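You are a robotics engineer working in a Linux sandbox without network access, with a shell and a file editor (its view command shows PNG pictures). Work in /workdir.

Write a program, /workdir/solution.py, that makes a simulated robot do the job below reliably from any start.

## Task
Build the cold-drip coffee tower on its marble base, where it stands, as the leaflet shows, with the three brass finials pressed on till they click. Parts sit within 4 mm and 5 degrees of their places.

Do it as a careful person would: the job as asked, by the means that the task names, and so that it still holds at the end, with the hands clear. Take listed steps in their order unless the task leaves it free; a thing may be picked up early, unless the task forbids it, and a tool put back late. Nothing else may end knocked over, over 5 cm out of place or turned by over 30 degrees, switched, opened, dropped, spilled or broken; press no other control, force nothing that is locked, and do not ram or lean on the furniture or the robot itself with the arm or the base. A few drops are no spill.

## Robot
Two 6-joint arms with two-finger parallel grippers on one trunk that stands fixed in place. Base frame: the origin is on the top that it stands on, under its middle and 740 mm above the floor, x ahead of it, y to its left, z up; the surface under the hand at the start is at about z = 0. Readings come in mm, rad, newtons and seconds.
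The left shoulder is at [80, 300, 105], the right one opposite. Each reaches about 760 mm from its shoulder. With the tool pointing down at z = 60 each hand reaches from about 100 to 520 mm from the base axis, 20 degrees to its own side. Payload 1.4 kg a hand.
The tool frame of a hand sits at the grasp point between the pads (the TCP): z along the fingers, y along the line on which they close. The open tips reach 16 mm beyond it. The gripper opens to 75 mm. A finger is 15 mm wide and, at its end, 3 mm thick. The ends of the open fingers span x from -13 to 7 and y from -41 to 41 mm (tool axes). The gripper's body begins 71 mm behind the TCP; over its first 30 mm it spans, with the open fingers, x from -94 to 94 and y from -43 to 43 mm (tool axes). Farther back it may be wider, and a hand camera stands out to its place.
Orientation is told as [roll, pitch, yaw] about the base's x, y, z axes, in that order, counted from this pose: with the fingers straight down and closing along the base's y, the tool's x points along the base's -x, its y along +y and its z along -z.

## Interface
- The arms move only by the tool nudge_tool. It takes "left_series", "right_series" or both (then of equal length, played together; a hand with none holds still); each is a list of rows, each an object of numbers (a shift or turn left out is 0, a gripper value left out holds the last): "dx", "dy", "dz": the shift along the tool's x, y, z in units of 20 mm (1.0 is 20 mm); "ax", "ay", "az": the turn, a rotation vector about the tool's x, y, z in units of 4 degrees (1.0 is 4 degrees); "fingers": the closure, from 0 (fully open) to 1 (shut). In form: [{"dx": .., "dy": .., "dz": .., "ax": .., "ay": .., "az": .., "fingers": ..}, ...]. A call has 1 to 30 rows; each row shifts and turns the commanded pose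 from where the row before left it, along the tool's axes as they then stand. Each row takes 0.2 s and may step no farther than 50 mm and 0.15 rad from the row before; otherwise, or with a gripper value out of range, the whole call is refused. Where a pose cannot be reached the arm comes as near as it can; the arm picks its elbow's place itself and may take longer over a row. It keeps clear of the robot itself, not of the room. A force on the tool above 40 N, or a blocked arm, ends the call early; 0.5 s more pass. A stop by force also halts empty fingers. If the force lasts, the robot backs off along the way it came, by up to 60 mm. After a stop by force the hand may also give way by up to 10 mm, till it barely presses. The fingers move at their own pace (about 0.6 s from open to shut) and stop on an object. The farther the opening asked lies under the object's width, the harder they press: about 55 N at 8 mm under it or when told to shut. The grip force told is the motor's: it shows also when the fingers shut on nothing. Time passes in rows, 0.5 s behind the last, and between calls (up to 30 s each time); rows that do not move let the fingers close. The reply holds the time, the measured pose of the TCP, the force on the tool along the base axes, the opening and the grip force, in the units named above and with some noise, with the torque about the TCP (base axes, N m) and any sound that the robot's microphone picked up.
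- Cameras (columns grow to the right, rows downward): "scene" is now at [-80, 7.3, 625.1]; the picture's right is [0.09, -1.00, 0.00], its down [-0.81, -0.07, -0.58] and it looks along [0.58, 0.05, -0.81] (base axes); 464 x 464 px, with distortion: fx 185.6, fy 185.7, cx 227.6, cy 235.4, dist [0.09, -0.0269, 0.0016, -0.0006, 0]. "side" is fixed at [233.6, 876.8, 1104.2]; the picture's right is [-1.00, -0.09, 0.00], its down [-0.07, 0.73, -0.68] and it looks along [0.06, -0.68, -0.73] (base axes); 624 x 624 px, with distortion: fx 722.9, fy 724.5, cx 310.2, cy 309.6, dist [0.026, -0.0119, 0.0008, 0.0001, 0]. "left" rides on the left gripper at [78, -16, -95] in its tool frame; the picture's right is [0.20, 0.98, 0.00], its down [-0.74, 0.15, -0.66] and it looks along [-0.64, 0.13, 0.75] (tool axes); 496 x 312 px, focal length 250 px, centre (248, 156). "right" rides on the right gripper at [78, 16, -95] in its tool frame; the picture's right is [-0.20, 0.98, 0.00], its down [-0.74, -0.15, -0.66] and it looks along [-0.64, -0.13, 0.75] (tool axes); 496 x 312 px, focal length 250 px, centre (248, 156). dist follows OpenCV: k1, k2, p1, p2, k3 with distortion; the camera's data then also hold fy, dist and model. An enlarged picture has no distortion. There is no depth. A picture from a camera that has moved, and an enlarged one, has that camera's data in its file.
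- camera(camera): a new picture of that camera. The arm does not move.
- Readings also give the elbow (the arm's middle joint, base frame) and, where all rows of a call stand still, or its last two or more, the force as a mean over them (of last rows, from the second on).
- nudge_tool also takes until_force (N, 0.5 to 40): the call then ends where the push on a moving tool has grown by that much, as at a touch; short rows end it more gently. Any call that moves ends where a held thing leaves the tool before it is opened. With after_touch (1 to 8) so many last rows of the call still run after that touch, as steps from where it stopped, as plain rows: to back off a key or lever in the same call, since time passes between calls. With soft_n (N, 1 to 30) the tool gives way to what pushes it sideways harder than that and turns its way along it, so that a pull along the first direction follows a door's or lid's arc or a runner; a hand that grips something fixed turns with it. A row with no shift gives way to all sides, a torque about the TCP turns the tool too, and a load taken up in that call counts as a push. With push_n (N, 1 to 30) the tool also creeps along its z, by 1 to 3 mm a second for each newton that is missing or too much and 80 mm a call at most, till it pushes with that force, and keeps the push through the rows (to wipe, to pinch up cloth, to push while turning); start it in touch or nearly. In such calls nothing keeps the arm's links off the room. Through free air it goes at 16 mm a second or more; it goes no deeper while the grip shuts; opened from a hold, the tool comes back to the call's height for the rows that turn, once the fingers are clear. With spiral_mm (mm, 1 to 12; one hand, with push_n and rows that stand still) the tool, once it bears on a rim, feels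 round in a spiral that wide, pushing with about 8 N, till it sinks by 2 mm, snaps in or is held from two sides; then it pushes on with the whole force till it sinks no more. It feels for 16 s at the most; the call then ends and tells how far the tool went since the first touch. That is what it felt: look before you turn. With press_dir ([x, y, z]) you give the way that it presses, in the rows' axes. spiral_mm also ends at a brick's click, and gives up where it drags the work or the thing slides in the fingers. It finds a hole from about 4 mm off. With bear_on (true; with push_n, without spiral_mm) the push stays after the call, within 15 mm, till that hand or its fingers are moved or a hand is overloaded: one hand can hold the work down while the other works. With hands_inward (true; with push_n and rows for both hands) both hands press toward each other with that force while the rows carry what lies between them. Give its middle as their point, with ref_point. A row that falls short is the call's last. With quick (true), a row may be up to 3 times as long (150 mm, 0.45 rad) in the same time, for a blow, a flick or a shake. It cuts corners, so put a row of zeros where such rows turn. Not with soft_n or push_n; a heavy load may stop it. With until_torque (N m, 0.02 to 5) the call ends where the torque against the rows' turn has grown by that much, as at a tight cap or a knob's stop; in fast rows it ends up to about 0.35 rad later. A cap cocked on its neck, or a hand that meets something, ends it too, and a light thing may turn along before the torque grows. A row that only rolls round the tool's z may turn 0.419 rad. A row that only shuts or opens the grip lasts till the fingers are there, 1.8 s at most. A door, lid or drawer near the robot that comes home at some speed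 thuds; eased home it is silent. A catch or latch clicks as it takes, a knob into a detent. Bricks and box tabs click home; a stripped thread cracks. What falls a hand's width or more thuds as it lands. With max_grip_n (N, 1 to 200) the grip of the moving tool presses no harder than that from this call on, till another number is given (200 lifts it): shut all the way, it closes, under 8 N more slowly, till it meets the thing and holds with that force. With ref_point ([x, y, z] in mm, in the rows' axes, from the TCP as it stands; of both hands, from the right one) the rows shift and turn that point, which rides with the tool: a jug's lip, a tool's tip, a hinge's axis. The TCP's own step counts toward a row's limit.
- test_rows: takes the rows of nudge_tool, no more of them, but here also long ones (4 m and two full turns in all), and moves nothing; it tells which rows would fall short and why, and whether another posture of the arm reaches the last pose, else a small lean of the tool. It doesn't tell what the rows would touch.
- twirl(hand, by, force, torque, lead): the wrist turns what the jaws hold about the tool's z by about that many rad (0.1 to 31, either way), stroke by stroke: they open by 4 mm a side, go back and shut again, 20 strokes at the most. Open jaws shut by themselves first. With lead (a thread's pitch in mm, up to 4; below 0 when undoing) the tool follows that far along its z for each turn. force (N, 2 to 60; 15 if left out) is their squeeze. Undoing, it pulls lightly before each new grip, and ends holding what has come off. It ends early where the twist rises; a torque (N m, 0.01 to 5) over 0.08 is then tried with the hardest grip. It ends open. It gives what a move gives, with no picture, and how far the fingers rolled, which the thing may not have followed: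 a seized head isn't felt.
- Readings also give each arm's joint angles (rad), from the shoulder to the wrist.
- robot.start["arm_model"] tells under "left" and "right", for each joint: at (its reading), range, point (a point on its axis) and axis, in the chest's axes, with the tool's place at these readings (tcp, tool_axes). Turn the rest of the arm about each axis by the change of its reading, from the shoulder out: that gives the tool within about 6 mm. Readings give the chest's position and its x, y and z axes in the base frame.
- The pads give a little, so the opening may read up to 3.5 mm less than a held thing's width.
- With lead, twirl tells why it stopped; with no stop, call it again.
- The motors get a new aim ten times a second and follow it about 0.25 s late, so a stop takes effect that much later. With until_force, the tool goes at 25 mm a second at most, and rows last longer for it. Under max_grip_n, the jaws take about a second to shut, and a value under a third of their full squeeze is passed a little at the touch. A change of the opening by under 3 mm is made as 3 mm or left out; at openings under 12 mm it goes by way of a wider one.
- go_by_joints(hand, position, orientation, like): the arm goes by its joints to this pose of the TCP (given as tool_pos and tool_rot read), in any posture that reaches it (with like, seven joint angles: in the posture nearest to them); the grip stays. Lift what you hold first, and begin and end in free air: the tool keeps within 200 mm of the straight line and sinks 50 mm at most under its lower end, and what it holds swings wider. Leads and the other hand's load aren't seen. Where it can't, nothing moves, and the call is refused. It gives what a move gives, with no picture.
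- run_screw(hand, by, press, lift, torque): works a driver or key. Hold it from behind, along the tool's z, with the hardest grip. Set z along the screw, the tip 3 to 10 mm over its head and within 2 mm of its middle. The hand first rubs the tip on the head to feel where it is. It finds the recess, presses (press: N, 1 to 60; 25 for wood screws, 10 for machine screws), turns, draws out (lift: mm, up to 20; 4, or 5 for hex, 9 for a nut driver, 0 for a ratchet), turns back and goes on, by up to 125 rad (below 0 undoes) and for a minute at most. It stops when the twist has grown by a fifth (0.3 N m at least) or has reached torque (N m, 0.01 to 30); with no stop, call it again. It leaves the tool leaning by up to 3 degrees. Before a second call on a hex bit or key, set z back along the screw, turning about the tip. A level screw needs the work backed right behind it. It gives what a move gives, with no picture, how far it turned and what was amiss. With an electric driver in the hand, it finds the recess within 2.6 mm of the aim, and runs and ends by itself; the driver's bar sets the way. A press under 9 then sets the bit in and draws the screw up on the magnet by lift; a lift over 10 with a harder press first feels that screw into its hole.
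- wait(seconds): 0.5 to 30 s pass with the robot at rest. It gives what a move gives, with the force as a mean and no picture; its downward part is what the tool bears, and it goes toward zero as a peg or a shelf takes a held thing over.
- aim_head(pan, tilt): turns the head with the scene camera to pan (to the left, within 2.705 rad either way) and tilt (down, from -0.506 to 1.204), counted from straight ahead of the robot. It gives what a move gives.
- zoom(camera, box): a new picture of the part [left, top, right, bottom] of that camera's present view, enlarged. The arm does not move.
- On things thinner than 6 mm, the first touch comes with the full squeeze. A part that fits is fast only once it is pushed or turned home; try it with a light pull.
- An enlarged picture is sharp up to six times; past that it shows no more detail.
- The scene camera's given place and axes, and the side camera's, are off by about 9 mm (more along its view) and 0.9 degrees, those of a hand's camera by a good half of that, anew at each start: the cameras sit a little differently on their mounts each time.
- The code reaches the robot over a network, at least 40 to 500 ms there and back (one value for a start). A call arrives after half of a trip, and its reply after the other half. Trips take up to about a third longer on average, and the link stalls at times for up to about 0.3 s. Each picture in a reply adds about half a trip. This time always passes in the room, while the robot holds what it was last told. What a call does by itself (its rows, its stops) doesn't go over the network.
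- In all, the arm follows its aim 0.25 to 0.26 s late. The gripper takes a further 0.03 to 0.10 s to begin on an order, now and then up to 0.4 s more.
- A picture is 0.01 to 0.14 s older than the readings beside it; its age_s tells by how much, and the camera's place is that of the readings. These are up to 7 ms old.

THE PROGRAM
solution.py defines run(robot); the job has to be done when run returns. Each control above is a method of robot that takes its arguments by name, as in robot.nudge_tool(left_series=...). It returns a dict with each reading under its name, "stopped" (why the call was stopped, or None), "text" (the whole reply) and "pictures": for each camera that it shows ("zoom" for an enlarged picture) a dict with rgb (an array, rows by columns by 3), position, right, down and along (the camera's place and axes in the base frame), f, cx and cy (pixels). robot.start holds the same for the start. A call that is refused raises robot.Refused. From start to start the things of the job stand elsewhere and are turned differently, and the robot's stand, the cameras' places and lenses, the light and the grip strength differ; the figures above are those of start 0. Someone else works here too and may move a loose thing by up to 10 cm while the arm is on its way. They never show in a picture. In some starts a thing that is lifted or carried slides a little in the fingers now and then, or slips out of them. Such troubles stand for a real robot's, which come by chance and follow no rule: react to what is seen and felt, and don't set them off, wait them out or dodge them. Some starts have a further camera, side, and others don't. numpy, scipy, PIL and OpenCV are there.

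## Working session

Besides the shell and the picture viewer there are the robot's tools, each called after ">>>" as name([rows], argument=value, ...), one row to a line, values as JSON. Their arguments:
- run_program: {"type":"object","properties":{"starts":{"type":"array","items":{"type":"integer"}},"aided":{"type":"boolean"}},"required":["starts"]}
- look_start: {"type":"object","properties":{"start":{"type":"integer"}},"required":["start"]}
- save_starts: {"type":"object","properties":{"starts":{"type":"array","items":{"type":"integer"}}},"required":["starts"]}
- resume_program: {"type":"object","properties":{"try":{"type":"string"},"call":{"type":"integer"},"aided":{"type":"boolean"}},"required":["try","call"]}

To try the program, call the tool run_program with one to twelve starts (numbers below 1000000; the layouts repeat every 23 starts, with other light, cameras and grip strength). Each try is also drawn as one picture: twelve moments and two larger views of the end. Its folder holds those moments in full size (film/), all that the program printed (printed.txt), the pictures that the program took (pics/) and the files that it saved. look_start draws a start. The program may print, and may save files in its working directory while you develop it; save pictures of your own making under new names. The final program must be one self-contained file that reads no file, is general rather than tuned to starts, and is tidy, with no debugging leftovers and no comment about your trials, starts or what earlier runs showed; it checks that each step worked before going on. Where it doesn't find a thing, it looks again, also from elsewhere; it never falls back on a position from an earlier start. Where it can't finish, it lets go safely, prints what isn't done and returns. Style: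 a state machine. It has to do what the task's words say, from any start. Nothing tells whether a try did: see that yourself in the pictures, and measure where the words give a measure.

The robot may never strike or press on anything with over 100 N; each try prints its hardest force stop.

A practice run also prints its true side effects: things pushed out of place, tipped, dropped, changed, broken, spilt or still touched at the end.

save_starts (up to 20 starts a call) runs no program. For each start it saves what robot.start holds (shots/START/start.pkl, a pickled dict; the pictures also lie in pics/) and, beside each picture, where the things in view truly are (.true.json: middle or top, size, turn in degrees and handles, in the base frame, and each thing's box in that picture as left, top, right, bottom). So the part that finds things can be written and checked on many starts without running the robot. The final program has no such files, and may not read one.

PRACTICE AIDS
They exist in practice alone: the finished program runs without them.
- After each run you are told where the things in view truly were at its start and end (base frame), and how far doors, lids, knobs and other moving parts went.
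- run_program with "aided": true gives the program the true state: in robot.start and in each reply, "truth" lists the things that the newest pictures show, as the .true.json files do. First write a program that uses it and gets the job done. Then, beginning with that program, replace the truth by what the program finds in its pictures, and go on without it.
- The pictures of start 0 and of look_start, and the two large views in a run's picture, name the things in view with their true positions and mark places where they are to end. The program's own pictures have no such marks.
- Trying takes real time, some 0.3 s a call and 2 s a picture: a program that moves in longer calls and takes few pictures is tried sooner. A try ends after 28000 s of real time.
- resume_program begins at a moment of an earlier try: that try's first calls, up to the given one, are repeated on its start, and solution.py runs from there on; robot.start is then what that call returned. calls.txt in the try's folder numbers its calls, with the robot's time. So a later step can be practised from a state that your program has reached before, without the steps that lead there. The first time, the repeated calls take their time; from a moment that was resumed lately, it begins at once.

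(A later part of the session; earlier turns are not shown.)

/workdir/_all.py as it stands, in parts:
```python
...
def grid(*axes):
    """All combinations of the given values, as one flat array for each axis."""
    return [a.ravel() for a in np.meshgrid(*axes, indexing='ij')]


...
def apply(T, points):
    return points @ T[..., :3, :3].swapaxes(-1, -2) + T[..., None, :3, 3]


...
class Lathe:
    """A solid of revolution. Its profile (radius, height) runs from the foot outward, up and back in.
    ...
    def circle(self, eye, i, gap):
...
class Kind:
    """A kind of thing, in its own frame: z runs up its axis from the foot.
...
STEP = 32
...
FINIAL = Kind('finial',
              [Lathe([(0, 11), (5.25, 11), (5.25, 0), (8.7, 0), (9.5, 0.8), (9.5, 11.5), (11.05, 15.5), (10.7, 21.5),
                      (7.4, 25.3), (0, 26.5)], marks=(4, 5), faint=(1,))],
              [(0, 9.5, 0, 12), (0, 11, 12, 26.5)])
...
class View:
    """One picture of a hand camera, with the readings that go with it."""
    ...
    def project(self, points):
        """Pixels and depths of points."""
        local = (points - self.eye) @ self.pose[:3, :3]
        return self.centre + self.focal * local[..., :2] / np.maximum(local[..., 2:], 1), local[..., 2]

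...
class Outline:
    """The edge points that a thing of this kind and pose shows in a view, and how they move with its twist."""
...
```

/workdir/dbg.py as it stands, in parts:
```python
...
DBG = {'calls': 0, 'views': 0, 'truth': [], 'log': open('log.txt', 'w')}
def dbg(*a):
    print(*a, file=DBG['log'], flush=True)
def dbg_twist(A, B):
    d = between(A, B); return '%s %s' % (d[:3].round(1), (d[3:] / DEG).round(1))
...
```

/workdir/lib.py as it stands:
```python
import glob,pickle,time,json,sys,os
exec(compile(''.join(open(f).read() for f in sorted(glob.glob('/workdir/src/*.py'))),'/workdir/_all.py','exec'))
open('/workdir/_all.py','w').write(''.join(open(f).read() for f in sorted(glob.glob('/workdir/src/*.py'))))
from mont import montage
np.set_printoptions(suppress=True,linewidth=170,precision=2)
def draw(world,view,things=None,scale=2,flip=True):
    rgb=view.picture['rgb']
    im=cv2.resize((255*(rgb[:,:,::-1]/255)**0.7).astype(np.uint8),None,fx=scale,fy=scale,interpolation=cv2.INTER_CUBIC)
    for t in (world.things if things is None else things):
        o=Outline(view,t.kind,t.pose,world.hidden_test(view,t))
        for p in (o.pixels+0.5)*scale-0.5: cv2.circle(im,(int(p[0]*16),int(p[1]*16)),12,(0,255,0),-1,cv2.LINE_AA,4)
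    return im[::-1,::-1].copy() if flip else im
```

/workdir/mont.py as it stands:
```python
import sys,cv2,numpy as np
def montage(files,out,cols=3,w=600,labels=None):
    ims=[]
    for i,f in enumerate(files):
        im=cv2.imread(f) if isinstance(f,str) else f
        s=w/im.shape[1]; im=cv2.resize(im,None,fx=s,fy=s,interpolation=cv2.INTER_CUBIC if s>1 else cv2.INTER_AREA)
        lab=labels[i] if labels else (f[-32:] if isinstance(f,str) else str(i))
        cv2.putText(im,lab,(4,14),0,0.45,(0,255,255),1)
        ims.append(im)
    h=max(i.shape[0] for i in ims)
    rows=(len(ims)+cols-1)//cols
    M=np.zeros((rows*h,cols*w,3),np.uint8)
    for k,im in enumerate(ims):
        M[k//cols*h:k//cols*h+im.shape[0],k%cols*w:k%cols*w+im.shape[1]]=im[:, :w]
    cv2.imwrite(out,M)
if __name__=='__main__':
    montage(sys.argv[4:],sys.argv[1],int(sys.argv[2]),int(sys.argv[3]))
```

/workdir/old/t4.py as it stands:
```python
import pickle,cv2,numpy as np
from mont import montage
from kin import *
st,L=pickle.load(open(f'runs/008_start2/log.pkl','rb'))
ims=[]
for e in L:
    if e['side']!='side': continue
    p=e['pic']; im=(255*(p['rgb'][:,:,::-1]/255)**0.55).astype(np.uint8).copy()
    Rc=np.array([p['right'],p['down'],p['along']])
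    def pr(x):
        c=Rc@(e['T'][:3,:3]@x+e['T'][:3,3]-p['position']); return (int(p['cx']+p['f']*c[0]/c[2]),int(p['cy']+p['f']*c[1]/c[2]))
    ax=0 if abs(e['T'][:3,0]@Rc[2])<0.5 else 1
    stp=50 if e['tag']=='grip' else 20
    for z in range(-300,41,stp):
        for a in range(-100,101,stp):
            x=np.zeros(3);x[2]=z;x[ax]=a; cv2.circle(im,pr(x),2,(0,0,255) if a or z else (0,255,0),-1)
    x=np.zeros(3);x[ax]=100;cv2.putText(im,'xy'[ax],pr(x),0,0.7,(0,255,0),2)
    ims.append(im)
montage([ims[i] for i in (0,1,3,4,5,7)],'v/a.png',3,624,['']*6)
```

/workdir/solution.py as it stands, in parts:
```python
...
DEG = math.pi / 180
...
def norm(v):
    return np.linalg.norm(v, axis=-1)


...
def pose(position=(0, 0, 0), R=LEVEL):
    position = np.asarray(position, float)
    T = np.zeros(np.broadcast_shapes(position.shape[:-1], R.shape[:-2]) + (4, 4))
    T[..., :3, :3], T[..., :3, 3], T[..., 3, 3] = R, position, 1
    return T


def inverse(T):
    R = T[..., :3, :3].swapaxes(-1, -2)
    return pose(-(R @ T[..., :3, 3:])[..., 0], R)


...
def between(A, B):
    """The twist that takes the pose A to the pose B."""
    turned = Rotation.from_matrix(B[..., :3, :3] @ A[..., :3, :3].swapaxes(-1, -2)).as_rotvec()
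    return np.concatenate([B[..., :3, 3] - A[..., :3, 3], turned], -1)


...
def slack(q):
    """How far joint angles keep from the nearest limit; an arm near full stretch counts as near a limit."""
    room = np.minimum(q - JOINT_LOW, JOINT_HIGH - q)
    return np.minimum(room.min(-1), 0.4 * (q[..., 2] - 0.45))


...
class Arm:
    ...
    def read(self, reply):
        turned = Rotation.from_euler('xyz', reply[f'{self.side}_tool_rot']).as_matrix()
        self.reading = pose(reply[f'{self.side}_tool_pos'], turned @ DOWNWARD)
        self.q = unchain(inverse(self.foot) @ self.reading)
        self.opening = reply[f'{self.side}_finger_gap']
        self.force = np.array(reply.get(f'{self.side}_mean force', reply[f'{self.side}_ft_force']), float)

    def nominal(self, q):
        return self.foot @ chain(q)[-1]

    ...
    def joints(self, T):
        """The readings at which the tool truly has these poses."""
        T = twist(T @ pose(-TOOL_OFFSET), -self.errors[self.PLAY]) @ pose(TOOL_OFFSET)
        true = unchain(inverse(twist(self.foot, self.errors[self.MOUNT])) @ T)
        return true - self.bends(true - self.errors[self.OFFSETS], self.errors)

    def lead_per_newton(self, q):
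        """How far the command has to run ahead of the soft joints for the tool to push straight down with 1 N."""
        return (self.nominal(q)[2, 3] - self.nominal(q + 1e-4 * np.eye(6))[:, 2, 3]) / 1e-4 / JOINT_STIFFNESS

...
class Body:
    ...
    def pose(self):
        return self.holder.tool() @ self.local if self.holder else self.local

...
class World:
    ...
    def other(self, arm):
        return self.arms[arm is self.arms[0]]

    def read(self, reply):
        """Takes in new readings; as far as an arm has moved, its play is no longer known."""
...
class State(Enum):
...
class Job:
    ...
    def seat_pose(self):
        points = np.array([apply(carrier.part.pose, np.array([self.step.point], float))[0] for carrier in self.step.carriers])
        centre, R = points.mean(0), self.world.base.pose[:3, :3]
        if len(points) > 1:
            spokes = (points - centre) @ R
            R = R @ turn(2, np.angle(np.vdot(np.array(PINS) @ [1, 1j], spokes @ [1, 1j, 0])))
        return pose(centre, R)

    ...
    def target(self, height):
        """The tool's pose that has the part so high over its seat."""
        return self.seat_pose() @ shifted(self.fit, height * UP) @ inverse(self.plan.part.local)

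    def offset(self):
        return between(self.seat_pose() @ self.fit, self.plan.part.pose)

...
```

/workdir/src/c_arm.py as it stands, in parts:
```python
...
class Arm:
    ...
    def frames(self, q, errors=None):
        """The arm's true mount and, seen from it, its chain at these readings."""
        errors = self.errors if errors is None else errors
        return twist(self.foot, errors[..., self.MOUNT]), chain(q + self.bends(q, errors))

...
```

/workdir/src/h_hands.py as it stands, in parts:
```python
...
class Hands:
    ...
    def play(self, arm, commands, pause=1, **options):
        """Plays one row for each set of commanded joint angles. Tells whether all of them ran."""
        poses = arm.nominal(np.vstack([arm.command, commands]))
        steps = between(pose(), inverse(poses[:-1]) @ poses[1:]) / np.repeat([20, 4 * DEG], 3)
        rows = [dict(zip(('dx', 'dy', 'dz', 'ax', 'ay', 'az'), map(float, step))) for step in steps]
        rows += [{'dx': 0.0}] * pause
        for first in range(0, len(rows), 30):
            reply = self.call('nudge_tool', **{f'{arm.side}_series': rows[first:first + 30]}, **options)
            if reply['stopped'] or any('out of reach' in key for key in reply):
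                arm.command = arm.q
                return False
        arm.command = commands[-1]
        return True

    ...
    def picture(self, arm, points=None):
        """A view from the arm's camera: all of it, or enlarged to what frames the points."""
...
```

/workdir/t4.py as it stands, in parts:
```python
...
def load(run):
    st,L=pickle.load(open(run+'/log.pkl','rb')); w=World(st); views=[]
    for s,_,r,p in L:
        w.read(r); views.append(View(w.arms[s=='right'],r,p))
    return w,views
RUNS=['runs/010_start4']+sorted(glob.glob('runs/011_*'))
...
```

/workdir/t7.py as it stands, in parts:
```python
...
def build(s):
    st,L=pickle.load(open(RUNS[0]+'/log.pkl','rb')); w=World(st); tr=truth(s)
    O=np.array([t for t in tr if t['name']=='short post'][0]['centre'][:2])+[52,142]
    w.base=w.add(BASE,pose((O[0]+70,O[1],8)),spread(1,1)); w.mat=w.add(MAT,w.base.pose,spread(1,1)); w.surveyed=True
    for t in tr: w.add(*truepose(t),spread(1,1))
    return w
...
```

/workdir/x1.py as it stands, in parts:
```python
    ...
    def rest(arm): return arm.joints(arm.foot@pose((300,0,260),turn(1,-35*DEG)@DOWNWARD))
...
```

View /workdir/runs/015_start2/film.png

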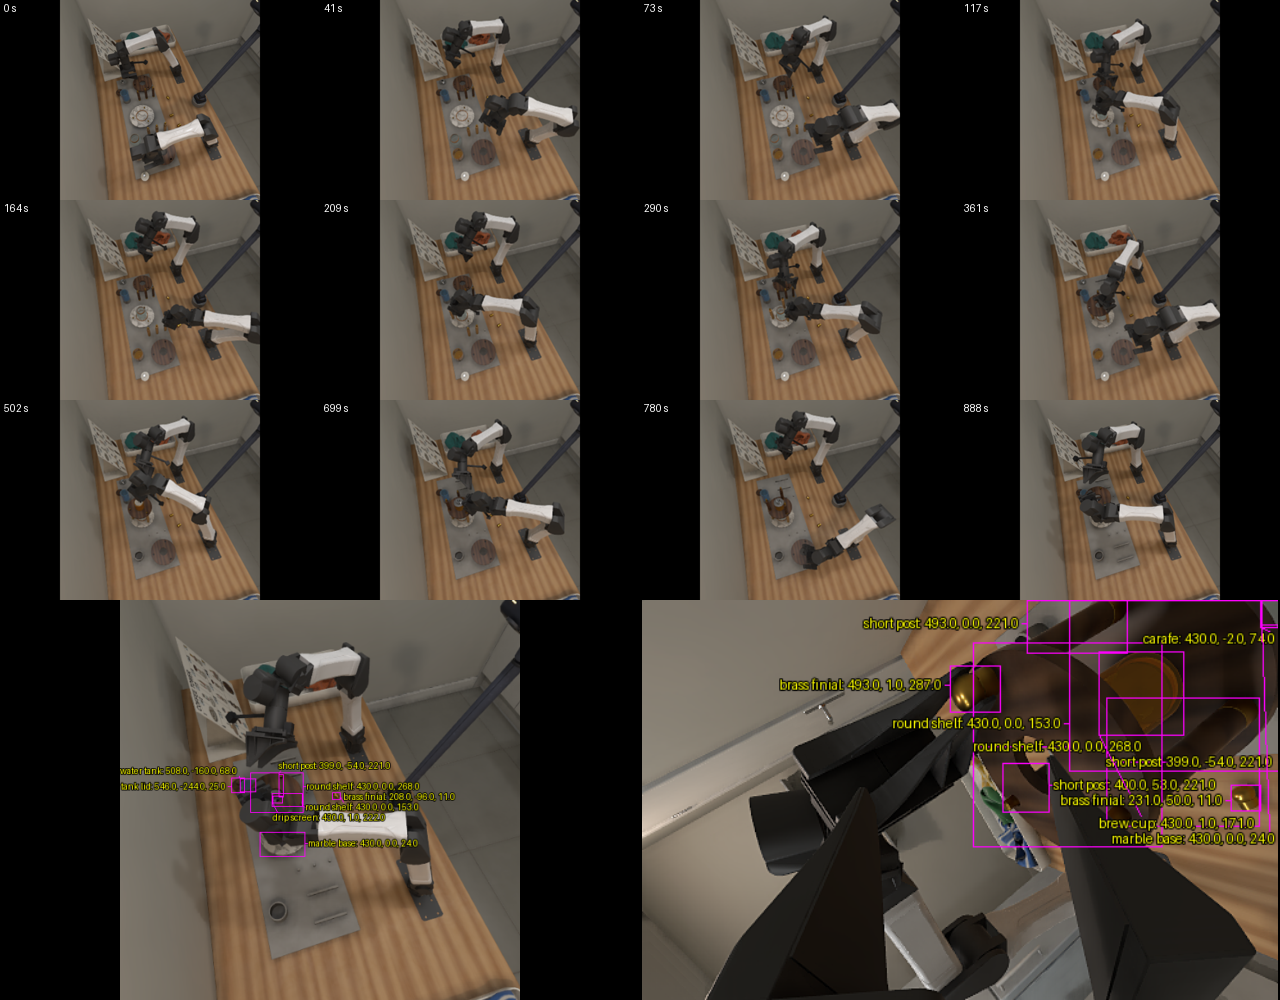

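```bash
cd /workdir && grep -n -E "^   v[0-9]+ [lr] $|cost" runs/015_start2/log.txt; python mont.py v/m1.png 4 400 $(grep -E "^   v[0-9]+ [lr] $" runs/015_start2/log.txt | awk '{print "runs/015_start2/"$1".jpg"}') runs/015_start2/v152.jpg runs/015_start2/v153.jpg; grep -n "544\|545\|543" runs/015_start2/calls.txt; wc -l runs/015_start2/calls.txt
```

```text
12:carafe left cost 0.7 slant 45 (80, 52.6, 5, 0)
30:   v013 r 
31:   v014 l 
55:long post 1 left cost 1.1 slant 50 (92, 18.6, 3, 0)
96:long post 3 left cost 0.9 slant 60 (75, 18.6, 3, 0)
131:long post 2 left cost 0.9 slant 60 (75, 18.6, 3, 0)
184:lower shelf right cost 0.6 slant 40 (8, 58, 8, 47)
201:   v061 l 
202:   v062 r 
225:brew cup left cost 0.6 slant 45 (70, 56, 0, 0)
242:   v072 r 
243:   v073 l 
266:filter disc left cost 1.8 slant 40 (43, 14, 9, 0)
283:   v083 r 
284:   v084 l 
308:drip screen right cost 1.7 slant 45 (21, 30, 9, 0)
324:   v094 l 
325:   v095 r 
344:short post 1 left cost 0.9 slant 60 (75, 18.6, 3, 0)
392:short post 2 left cost 0.8 slant 60 (58, 18.6, 3, 0)
430:short post 3 right cost 0.7 slant 55 (58, 18.6, 3, 0)
465:upper shelf left cost 1.6 slant 50 (8, 58, 8, 47)
482:   v136 r 
483:   v137 l 
503:finial 1 left cost 1.6 slant 75 (17, 22, 8, 0)
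519:   v147 r 
520:   v148 l 
338:338 543.7 s nudge_tool
339:339 545.0 s wait
340:340 545.2 s camera
543:543 866.1 s zoom
544:544 866.5 s zoom
545:545 868.3 s nudge_tool
562 runs/015_start2/calls.txt
```

View /workdir/v/m1.png

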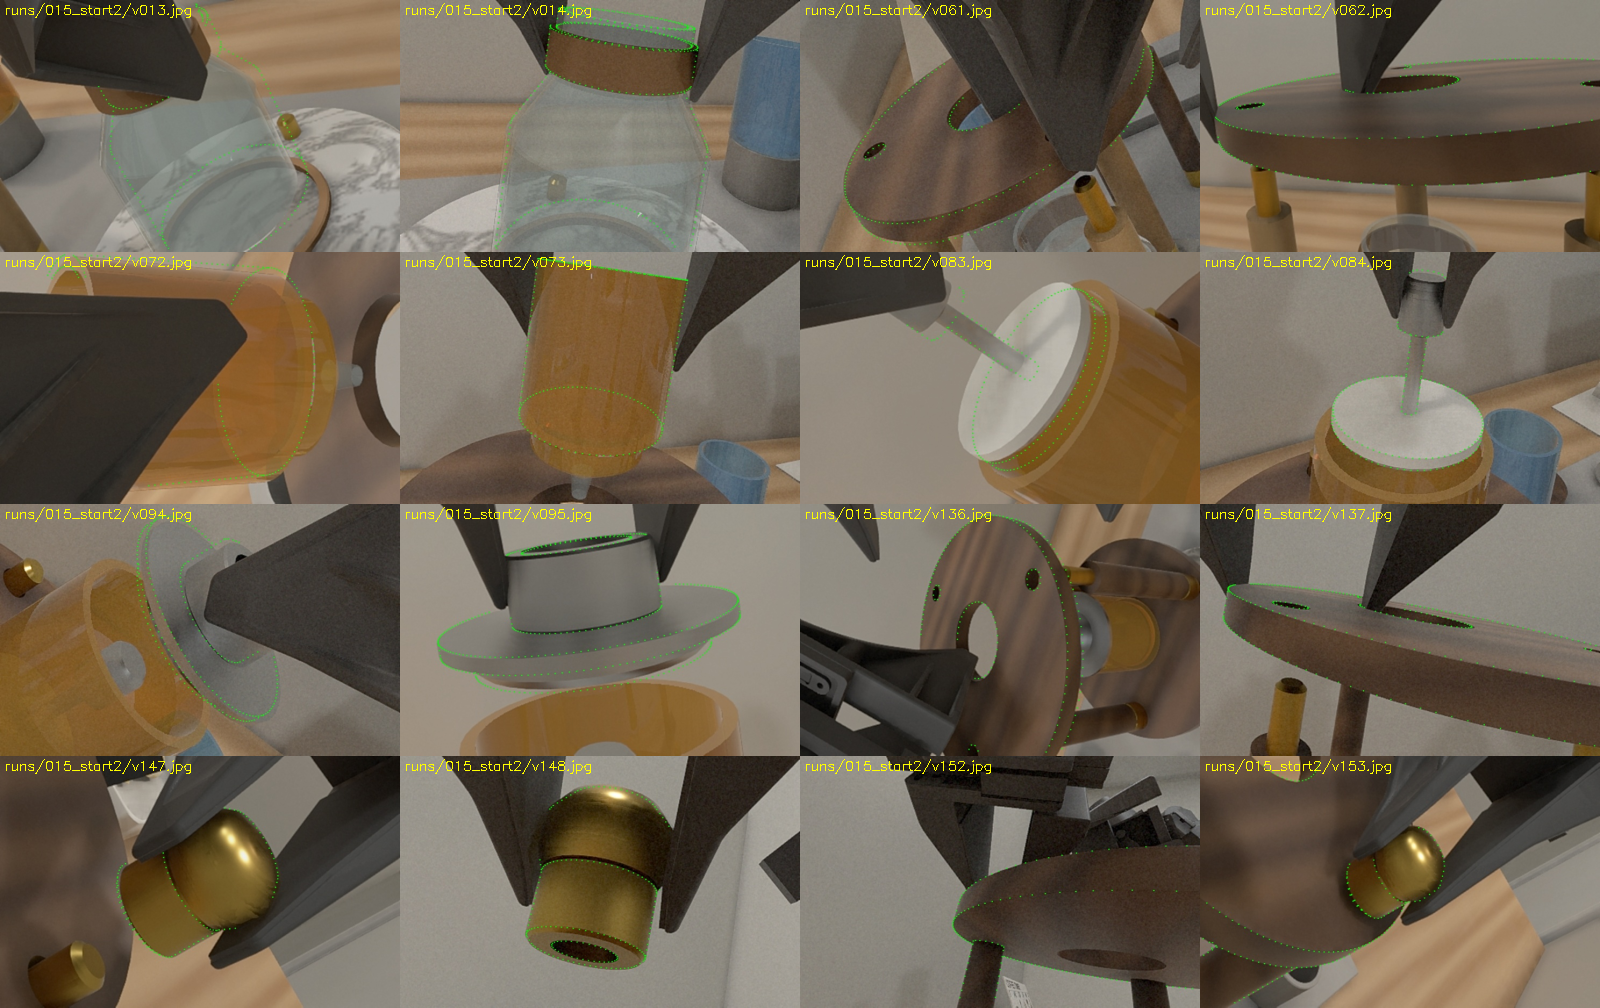

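```bash
cd /workdir && python - <<'E'
import re
p='src/h_hands.py'; s=open(p).read()
old=s[s.index("        poses = arm.nominal(np.vstack([arm.command, commands]))"):s.index("        rows += [{'dx': 0.0}] * pause")]
new='''        commands = np.vstack([arm.command, commands])
        steps = between(arm.nominal(commands[:-1]), arm.nominal(commands[1:]))
        counts = np.ceil(np.maximum(norm(steps[:, :3]) / 46, norm(steps[:, 3:]) / 0.14) + 1e-9).astype(int)
        legs = [np.linspace(a, b, count + 1)[1:] for a, b, count in zip(commands, commands[1:], counts)]
        poses = arm.nominal(np.vstack([arm.command] + legs))
        steps = between(pose(), inverse(poses[:-1]) @ poses[1:]) / np.repeat([20, 4 * DEG], 3)
        rows = [dict(zip(('dx', 'dy', 'dz', 'ax', 'ay', 'az'), map(float, step))) for step in steps]
'''
s=s.replace(old,new); open(p,'w').write(s)
E
cat > build.sh <<'E'
#!/bin/bash
# build.sh dev [state.pkl] [exp.py] | final
cd /workdir
if [ "$1" = dev ]; then (cat src/*.py dbg.py $3; echo "RESUME = '$2'") > solution.py
else cat src/*.py | grep -v '#dbg$' > solution.py; fi
python -c "import ast;ast.parse(open('/workdir/solution.py').read())"; wc -l solution.py
E
cat > exp1.py <<'E'

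def exp_truth(job, arm):
    r = job.hands.robot.camera(camera=arm.side); DBG['calls'] += 1
    t = r.get('truth', [])
    t = t if isinstance(t, list) else t['things']
    dbg('   truth', [(u['name'][:12], u['centre'], u['tilt']) for u in t if u['centre'][2] > 250 or 'base' in u['name']])
def exp_release(self):
    world, arm, part = self.world, self.plan.arm, self.plan.part
    exp_truth(self, world.other(arm))
    dbg('q', arm.q, 'lead/N', arm.lead_per_newton(arm.q))
    for force in (12, 14, 17, 20, 24, 28, 32):
        q = arm.joints(self.target(self.offset()[2])); rest = q + arm.sag; lead = arm.lead_per_newton(q)
        cmds = rest + np.array([3, 6, 9, 9, force, force])[:, None] * lead
        t0 = self.hands.readings['time']
        ok = self.hands.play(arm, cmds, pause=0)
        dbg('   pulse', force, ok, 'reads', dbg_twist(self.seat_pose() @ self.fit, part.pose), 'F', arm.force, 'dt', self.hands.readings['time'] - t0, slack(cmds[-1]))
        dbg(self.hands.readings['text'][-300:] if not ok else '')
        self.hands.play(arm, rest[None])
        dbg('   eased', dbg_twist(self.seat_pose() @ self.fit, part.pose), 'F', arm.force)
        exp_truth(self, world.other(arm))
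    return State.END
Job.release = exp_release
E
./build.sh dev /workdir/runs/015_start2/state_544.pkl exp1.py
```

```text
1579 solution.py
```

>>> resume_program(try="015_start2", call=544, aided=true)

```text
start 2: the program ran to its end; ended at 931 s after 52 calls; force stops 0; side effects: tower finial0 is still touched; picture: runs/016_start2/film.png
truly, at the start (base frame, mm): long post middle [308.0, 142.0, 79.0], turned -90.0 degrees; short post middle [308.0, -142.0, 71.0], turned -90.0 degrees; long post middle [362.0, 142.0, 79.0], turned -90.0 degrees; short post middle [362.0, -142.0, 71.0], turned -90.0 degrees; long post middle [416.0, 142.0, 79.0], turned -90.0 degrees; short post middle [416.0, -142.0, 71.0], turned -90.0 degrees; round shelf middle [360.0, 272.0, 25.0], turned -90.0 degrees; round shelf middle [360.0, -272.0, 25.0], turned -90.0 degrees; carafe middle [508.0, 160.0, 54.0], turned -90.0 degrees; brew cup middle [508.0, 255.0, 59.0], turned -90.0 degrees; water tank middle [508.0, -160.0, 68.0], turned -90.0 degrees; filter disc middle [501.0, 368.0, 32.0], turned -177.0 degrees; drip screen middle [508.0, -338.0, 19.0], turned -90.0 degrees; tank lid middle [546.0, -244.0, 25.0], turned 28.0 degrees; brass finial middle [206.0, 136.0, 11.0], turned -160.0 degrees; brass finial middle [231.0, 50.0, 11.0], turned -172.0 degrees
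truly, at the end (base frame, mm): long post middle [492.0, 2.0, 99.0], turned -89.0 degrees; short post middle [493.0, 3.0, 221.0], turned -76.0 degrees; long post middle [399.0, -53.0, 99.0], turned -89.0 degrees; short post middle [398.0, 55.0, 221.0], turned -88.0 degrees; short post middle [399.0, -52.0, 221.0], turned -74.0 degrees; round shelf middle [431.0, 2.0, 268.0], turned -89.0 degrees; round shelf middle [429.0, 1.0, 153.0], turned -89.0 degrees; carafe middle [430.0, -2.0, 74.0], turned -60.0 degrees; brew cup middle [429.0, 3.0, 171.0], turned -132.0 degrees; water tank middle [508.0, -160.0, 68.0], turned -90.0 degrees; drip screen middle [428.0, 2.0, 222.0], turned 16.0 degrees; tank lid middle [546.0, -244.0, 25.0], turned 28.0 degrees; brass finial middle [493.0, 4.0, 287.0], turned 107.0 degrees; brass finial middle [231.0, 50.0, 11.0], turned -172.0 degrees; brass finial middle [208.0, -96.0, 11.0], turned 119.0 degrees; marble base middle [430.0, 0.0, 24.0], turned -90.0 degrees
```

```bash
cd /workdir && cat runs/016_start2/log.txt | cut -c1-400 | grep -v steer
```

```text
[SEAT] t=866 cpu=2 call=544
   v001 l shelf:0.87 finial:0.79 short:0.88
   v002 r shelf:0.81 finial:0.79 short:0.82
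   offset [-0.5 -0.2 15.3] [0.3 0.4 0.1] F [ 0.94 -0.11 -0.01]
   down to 8.6 reads [-0.4 -0.3  9.3] [-0.1 -0.1 -0.2] F [ 0.9 -0.6  0.1] stalls 0
   down to 4.3 reads [ 0.  -1.2  4.7] [-0.   0.1  0. ] F [ 1.9 -0.4  0.1] stalls 0
   down to -3.0 reads [0.4 0.1 2.1] [-0.2 -0.8 -0. ] F [-0.2  0.3  0.3] stalls 0
   down to -3.0 reads [ 0.4 -0.6  2. ] [-0.2 -0.8 -0.2] F [-0.2  0.7 -1.1] stalls 1
   down to -3.0 reads [-1.2  0.3  1.9] [0.  0.2 0.1] F [-0.3  0.  -0.5] stalls 2
   v003 l shelf:0.83 short:0.88
   v004 r shelf:0.81 finial:0.78 short:0.81
   offset [-1.  -0.4  2.6] [ 0.3 -0.3  0.1] F [-0.38  0.16 -1.04]
   down to -2.4 reads [-0.4  1.   2.7] [-0.3  0.7  0.2] F [0.1 0.2 0.1] stalls 3
   down to -2.3 reads [-1.3 -0.9  3.1] [-0.  -0.2 -0.3] F [ 2.1 -0.4  0.8] stalls 4
   v005 l shelf:0.81 short:0.86
   v006 r shelf:0.79 finial:0.79 short:0.80
   offset [-0.3 -0.1  2.9] [ 0.2 -0.4 -0.3] F [-0.18 -0.46 -0.43]
   down to -2.1 reads [0.1 0.  2.8] [-0.2  0.6  0.3] F [-0.1 -0.7  0.2] stalls 5
   down to -2.2 reads [ 0.2 -0.4  2.8] [-0.3  0.1 -0. ] F [ 0.5 -0.6  0.1] stalls 6
   v007 l shelf:0.82 short:0.87
   v008 r shelf:0.81 finial:0.78 short:0.81
   offset [-0.2 -1.2  3. ] [-0.1  0.2 -0.3] F [ 0.29 -0.31  0.61]
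   down to -2.0 reads [0.7 0.  3. ] [-0.  -0.7 -0.2] F [ 1.2 -1.4  1.2] stalls 7
   press 3 reads [-0.6  0.2  2.2] [0.5 0.8 0.6] F [-2.6  0.  -0.1]
   press 6 reads [0.6 2.2 1.5] [0.8 0.8 0.7] F [ 0.1 -1.7  3.6]
   press 9 reads [1.7 1.7 0.3] [0.8 0.6 1. ] F [ 1.8 -0.6  7.9]
   press 12 reads [ 1.8  1.5 -1.3] [0.5 0.8 0.8] F [ 1.  -1.6 10.6]
[RELEASE] t=901 cpu=5 call=574
   truth [('round shelf', [430.0, 0.0, 268.0], 0), ('brass finial', [492.0, 2.0, 288.0], 1)]
q [-0.34  0.38  1.24  0.41  0.93  0.36] lead/N [ 0.    0.01  0.    0.01 -0.01  0.  ]
   pulse 12 True reads [ 1.4  2.3 -1.3] [1.1 1.4 1. ] F [ 0.  -0.6  8.9] dt 2.3999999999999773 0.33249299038406477

   eased [0.5 0.9 6.7] [0.  0.5 0.5] F [1.6 0.3 0.2]
   truth [('round shelf', [430.0, 0.0, 268.0], 0), ('brass finial', [492.0, 2.0, 291.0], 1)]
   pulse 14 True reads [ 1.4  2.8 -1.6] [1.4 2.1 1.1] F [ 0.8 -1.7 12.9] dt 2.3999999999999773 0.3279531404875483

   eased [-0.1  0.2  5. ] [0.5 1.1 0.3] F [ 2.4 -0.6 -0.2]
   truth [('round shelf', [430.0, 0.0, 268.0], 0), ('brass finial', [492.0, 2.0, 289.0], 2)]
   !! stopped in row 7 (left hand): the arm was blocked; the commanded pose is now the measured one {'heard': 'snap', 'stops so far': 1} ['heard: snap', 'stops so far: 1']
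   pulse 17 False reads [ 1.8 -0.5  1.6] [0.3 0.5 0. ] F [-1.   0.2  0.4] dt 3.0 0.33703367624637776
 -275.0, 365.9]
left joints allow a turn about the tool's z of: [1.571, -2.443]
chest position: [-0.0, 0.1, 105.1]
chest axes: [[1.0, 0.0, 0.0], [0.0, 1.0, 0.0], [0.0, 0.0, 1.0]]
heard: snap
stops so far: 1
stopped in row 7 (left hand): the arm was blocked; the commanded pose is now the measured one
   !! None {'stops so far': 1} ['stops so far: 1']
   eased [0.6 0.4 2.5] [0.8 0.9 0.7] F [ 3.5 -1.3  1.6]
   truth [('round shelf', [431.0, 2.0, 269.0], 0), ('brass finial', [494.0, 3.0, 287.0], 1)]
   !! stopped in row 8 (left hand): the arm was blocked; the commanded pose is now the measured one {'stops so far': 2} ['stops so far: 2']
   pulse 20 False reads [1.3 0.5 1.6] [0.4 0.2 1. ] F [-1.9  0.6 -0.1] dt 3.2000000000000455 0.3480208584320117
115.1, -275.0, 365.9]
left joints allow a turn about the tool's z of: [1.571, -2.443]
chest position: [0.1, 0.1, 105.1]
chest axes: [[1.0, -0.0001, 0.0], [0.0001, 1.0, 0.0], [0.0, 0.0, 1.0]]
stops so far: 2
stopped in row 8 (left hand): the arm was blocked; the commanded pose is now the measured one
   !! None {'stops so far': 2} ['stops so far: 2']
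   eased [0.9 2.  2.2] [0.9 0.6 1.3] F [ 0.2  0.4 -0.7]
   truth [('round shelf', [430.0, 1.0, 268.0], 0), ('brass finial', [493.0, 3.0, 287.0], 1)]
   !! stopped in row 8 (left hand): the arm was blocked; the commanded pose is now the measured one {'stops so far': 3} ['stops so far: 3']
   pulse 24 False reads [1.8 0.6 1.1] [ 0.3 -0.1  1.1] F [-2.7 -0.1  2.7] dt 3.2000000000000455 0.35644640230613106
bow: [115.1, -275.0, 365.9]
left joints allow a turn about the tool's z of: [1.571, -2.443]
chest position: [-0.0, 0.1, 105.1]
chest axes: [[1.0, 0.0, 0.0], [0.0, 1.0, 0.0], [0.0, 0.0, 1.0]]
stops so far: 3
stopped in row 8 (left hand): the arm was blocked; the commanded pose is now the measured one
   !! None {'stops so far': 3} ['stops so far: 3']
   eased [1.1 1.9 1.8] [0.9 0.7 1.3] F [ 1.2 -1.2 -0.4]
   truth [('round shelf', [430.0, 1.0, 268.0], 0), ('brass finial', [493.0, 3.0, 287.0], 1)]
   !! stopped in row 9 (left hand): the arm was blocked; the commanded pose is now the measured one {'stops so far': 4} ['stops so far: 4']
   pulse 28 False reads [1.4 1.1 0.7] [ 0.  -0.1  1.3] F [-3.8  0.1  0.8] dt 3.5 0.36503756680544525
bow: [115.1, -275.0, 365.9]
left joints allow a turn about the tool's z of: [1.571, -2.443]
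chest position: [-0.0, 0.1, 105.1]
chest axes: [[1.0, 0.0, 0.0], [0.0, 1.0, 0.0], [0.0, 0.0, 1.0]]
stops so far: 4
stopped in row 9 (left hand): the arm was blocked; the commanded pose is now the measured one
   !! None {'stops so far': 4} ['stops so far: 4']
   eased [0.9 2.  1.6] [1.1 0.6 1.1] F [-0.4 -0.2  0.1]
   truth [('round shelf', [430.0, 2.0, 268.0], 0), ('brass finial', [493.0, 3.0, 287.0], 1)]
   !! stopped in row 10 (left hand): the arm was blocked; the commanded pose is now the measured one {'stops so far': 5} ['stops so far: 5']
   pulse 32 False reads [3.  1.4 0.3] [-0.2 -0.1  1.7] F [-2.9  1.1  3.9] dt 3.599999999999909 0.37318366858755914
5.1, -275.0, 365.9]
left joints allow a turn about the tool's z of: [1.745, -2.443]
chest position: [-0.0, 0.1, 105.1]
chest axes: [[1.0, 0.0, 0.0001], [0.0, 1.0, 0.0], [-0.0001, 0.0, 1.0]]
stops so far: 5
stopped in row 10 (left hand): the arm was blocked; the commanded pose is now the measured one
   !! None {'stops so far': 5} ['stops so far: 5']
   eased [1.1 2.3 1.7] [1.1 0.8 1.5] F [-1.1 -0.6 -0.2]
   truth [('round shelf', [431.0, 2.0, 268.0], 0), ('brass finial', [493.0, 4.0, 287.0], 1)]
```

```bash
cd /workdir
cat > t11.py <<'E'
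from t4 import *
cal=pickle.load(open('cal.pkl','rb'))
for run in RUNS[:5]:
    w,views=load(run); poses,things,_=cal[run]
    B=things[0][1]
    x,y=grid(np.arange(-140,120,6.),np.arange(-365,365,6.)); P=apply(B,np.c_[x,y,0*x])
    out=[]
    for v,p in zip(views,poses):
        v.pose=p; ok=v.frames(P); px=v.project(P[ok])[0].astype(int)
        c=v.rgb[px[:,1],px[:,0]]; 
        if len(c)<300: out.append('-'); continue
        c=c[(np.abs(np.log((c[:,0]+4)/(c[:,2]+4)))<0.3)&(c[:,1]>50)]
        m=np.median(c,0); out.append('%d/%.2f'%(m[1],np.log(m[0]/m[2])))
    print(run,' '.join(out))
w,views=load(RUNS[9]); 
montage([(255*(v.picture['rgb'][::-1,::-1,::-1]/255)**0.8).astype(np.uint8) for v in views],'v/m1.png',4,400)
print(RUNS[9])
E
python t11.py
```

```text
runs/010_start4 108/0.04 105/0.05 104/0.05 90/0.04 95/0.06 111/0.07 116/0.06 107/0.04 92/0.06 99/0.01 104/0.01 93/0.02 107/0.03 104/0.01 95/0.02 99/0.01 102/-0.00 -
runs/011_start0 134/0.09 137/0.08 130/0.10 118/0.09 122/0.10 114/0.08 124/0.07 127/0.08 102/0.15 109/0.07 124/0.07 97/0.08 104/0.08 106/0.07 104/0.09 109/0.07 109/0.07 90/0.12
runs/011_start1 131/0.04 112/0.03 116/0.04 104/0.03 114/0.04 116/0.04 107/0.02 110/0.02 94/0.10 119/0.04 127/0.06 125/0.06 111/0.05 112/0.06 106/0.05 129/0.05 116/0.05 100/0.04
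runs/011_start13 142/0.07 138/0.07 140/0.08 121/0.07 134/0.08 123/0.07 119/0.05 133/0.09 107/0.22 110/0.07 111/0.08 93/0.10 109/0.08 103/0.08 104/0.07 110/0.07 94/0.08 84/0.11
runs/011_start15 103/0.03 95/0.03 93/0.04 85/0.03 97/0.04 94/0.05 84/0.02 94/0.04 80/0.17 108/0.07 108/0.07 95/0.09 108/0.08 110/0.07 93/0.08 98/0.07 112/0.07 80/0.09
runs/011_start32
```

View /workdir/v/m1.png

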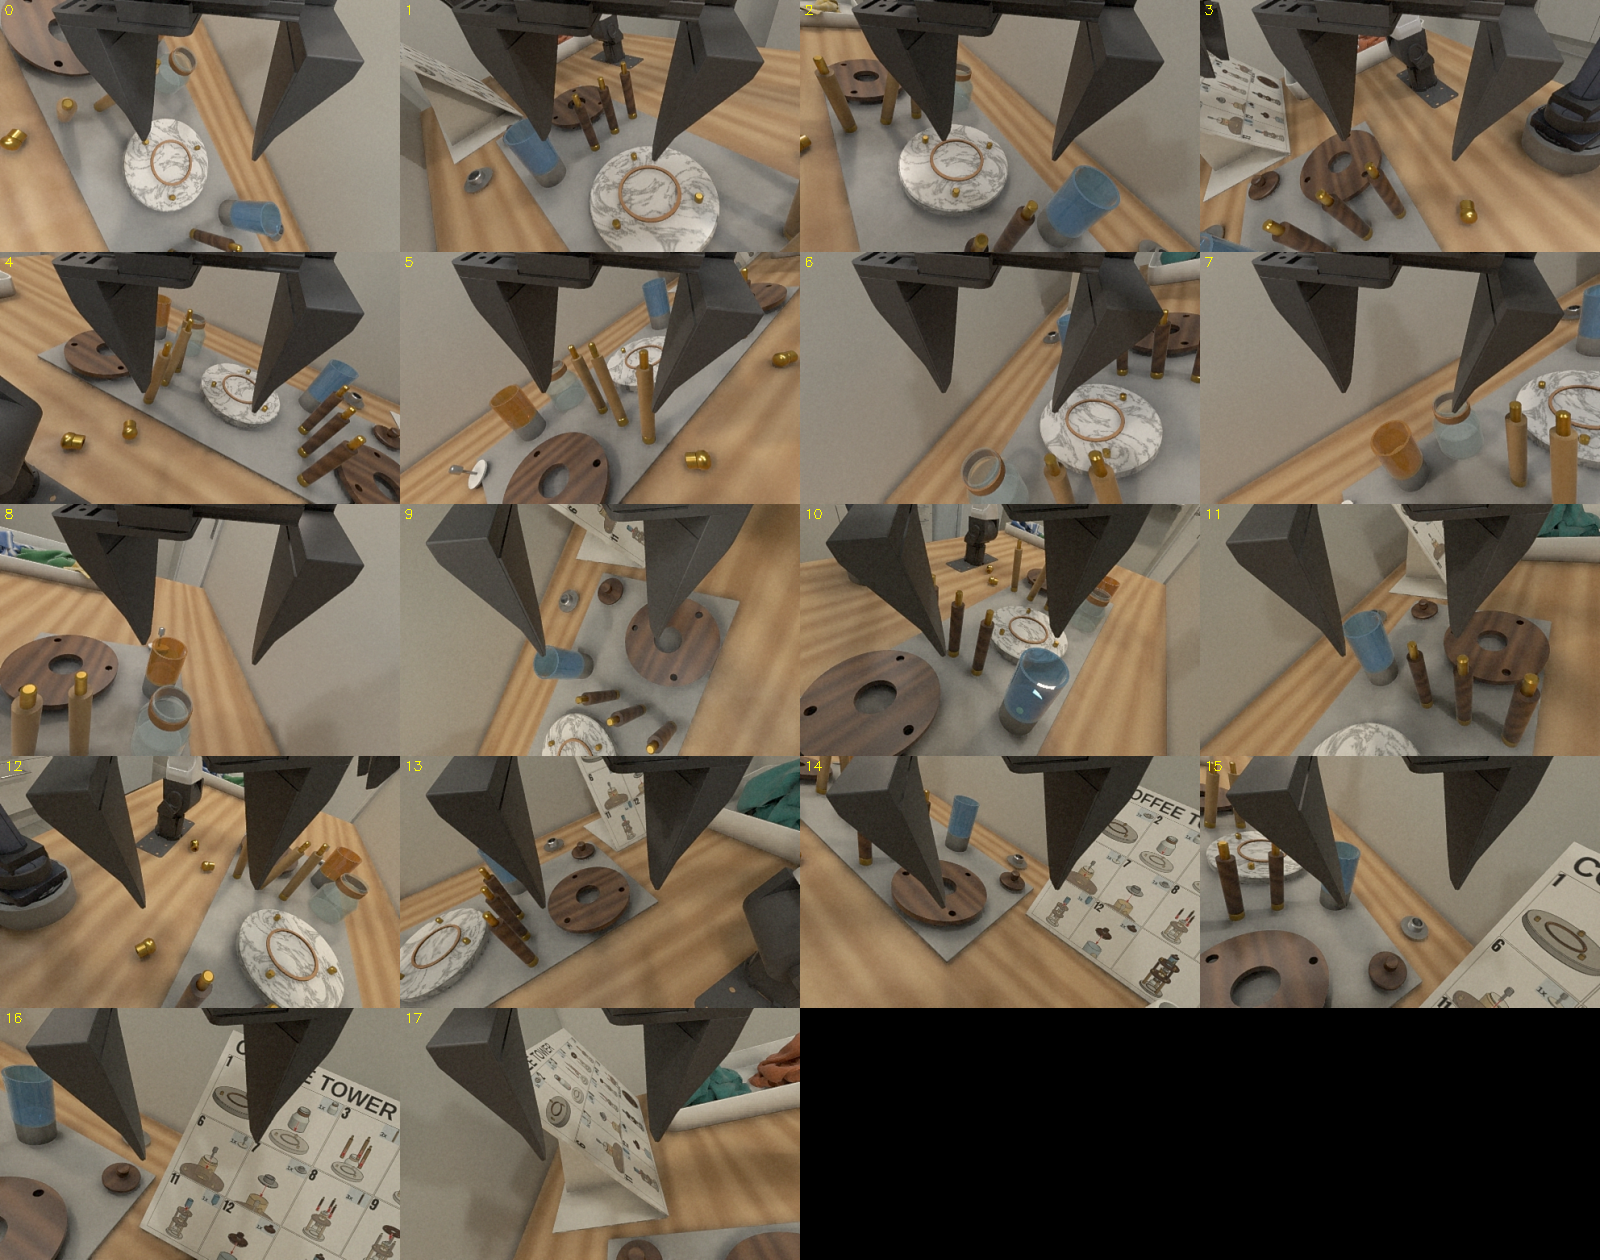

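```bash
cd /workdir && cat > t12.py <<'E'
from t4 import *
class A: pass
def vload(f):
    d=pickle.load(open(f,'rb')); pic=dict(d['pic'],rgb=cv2.imdecode(d['png'],1)); a=A(); a.camera=A(); a.camera.pose=d['pose']
    return View(a,None,pic),d
def over(v,K,T,scale=2):
    im=cv2.resize((255*(v.picture['rgb'][:,:,::-1]/255)**0.7).astype(np.uint8),None,fx=scale,fy=scale,interpolation=cv2.INTER_CUBIC)
    o=Outline(v,K,T,lambda p:np.zeros(len(p),bool),8)
    for p in (o.pixels+0.5)*scale-0.5: cv2.circle(im,(int(p[0]*16),int(p[1]*16)),12,(0,255,0),-1,cv2.LINE_AA,4)
    return im[::-1,::-1].copy()
if __name__=='__main__':
    K=Kind('c',[Lathe([(25, STEP), (28, STEP), (28, 90), (25, 90), (25, 87)],clear=True),Lathe([(0,0),(3.5,0),(3.5,8),(20.5,17),(20.5,32)],clear=True)])
    ims=[]
    for n in (71,73,74,75):
        v,d=vload('runs/015_start2/v%03d.pkl'%n); T=[t[1] for t in d['things'] if t[2]][0]; ims.append(over(v,K,T))
    montage(ims,'v/m1.png',2,800)
E
python t12.py
```

```text
(no output)
```

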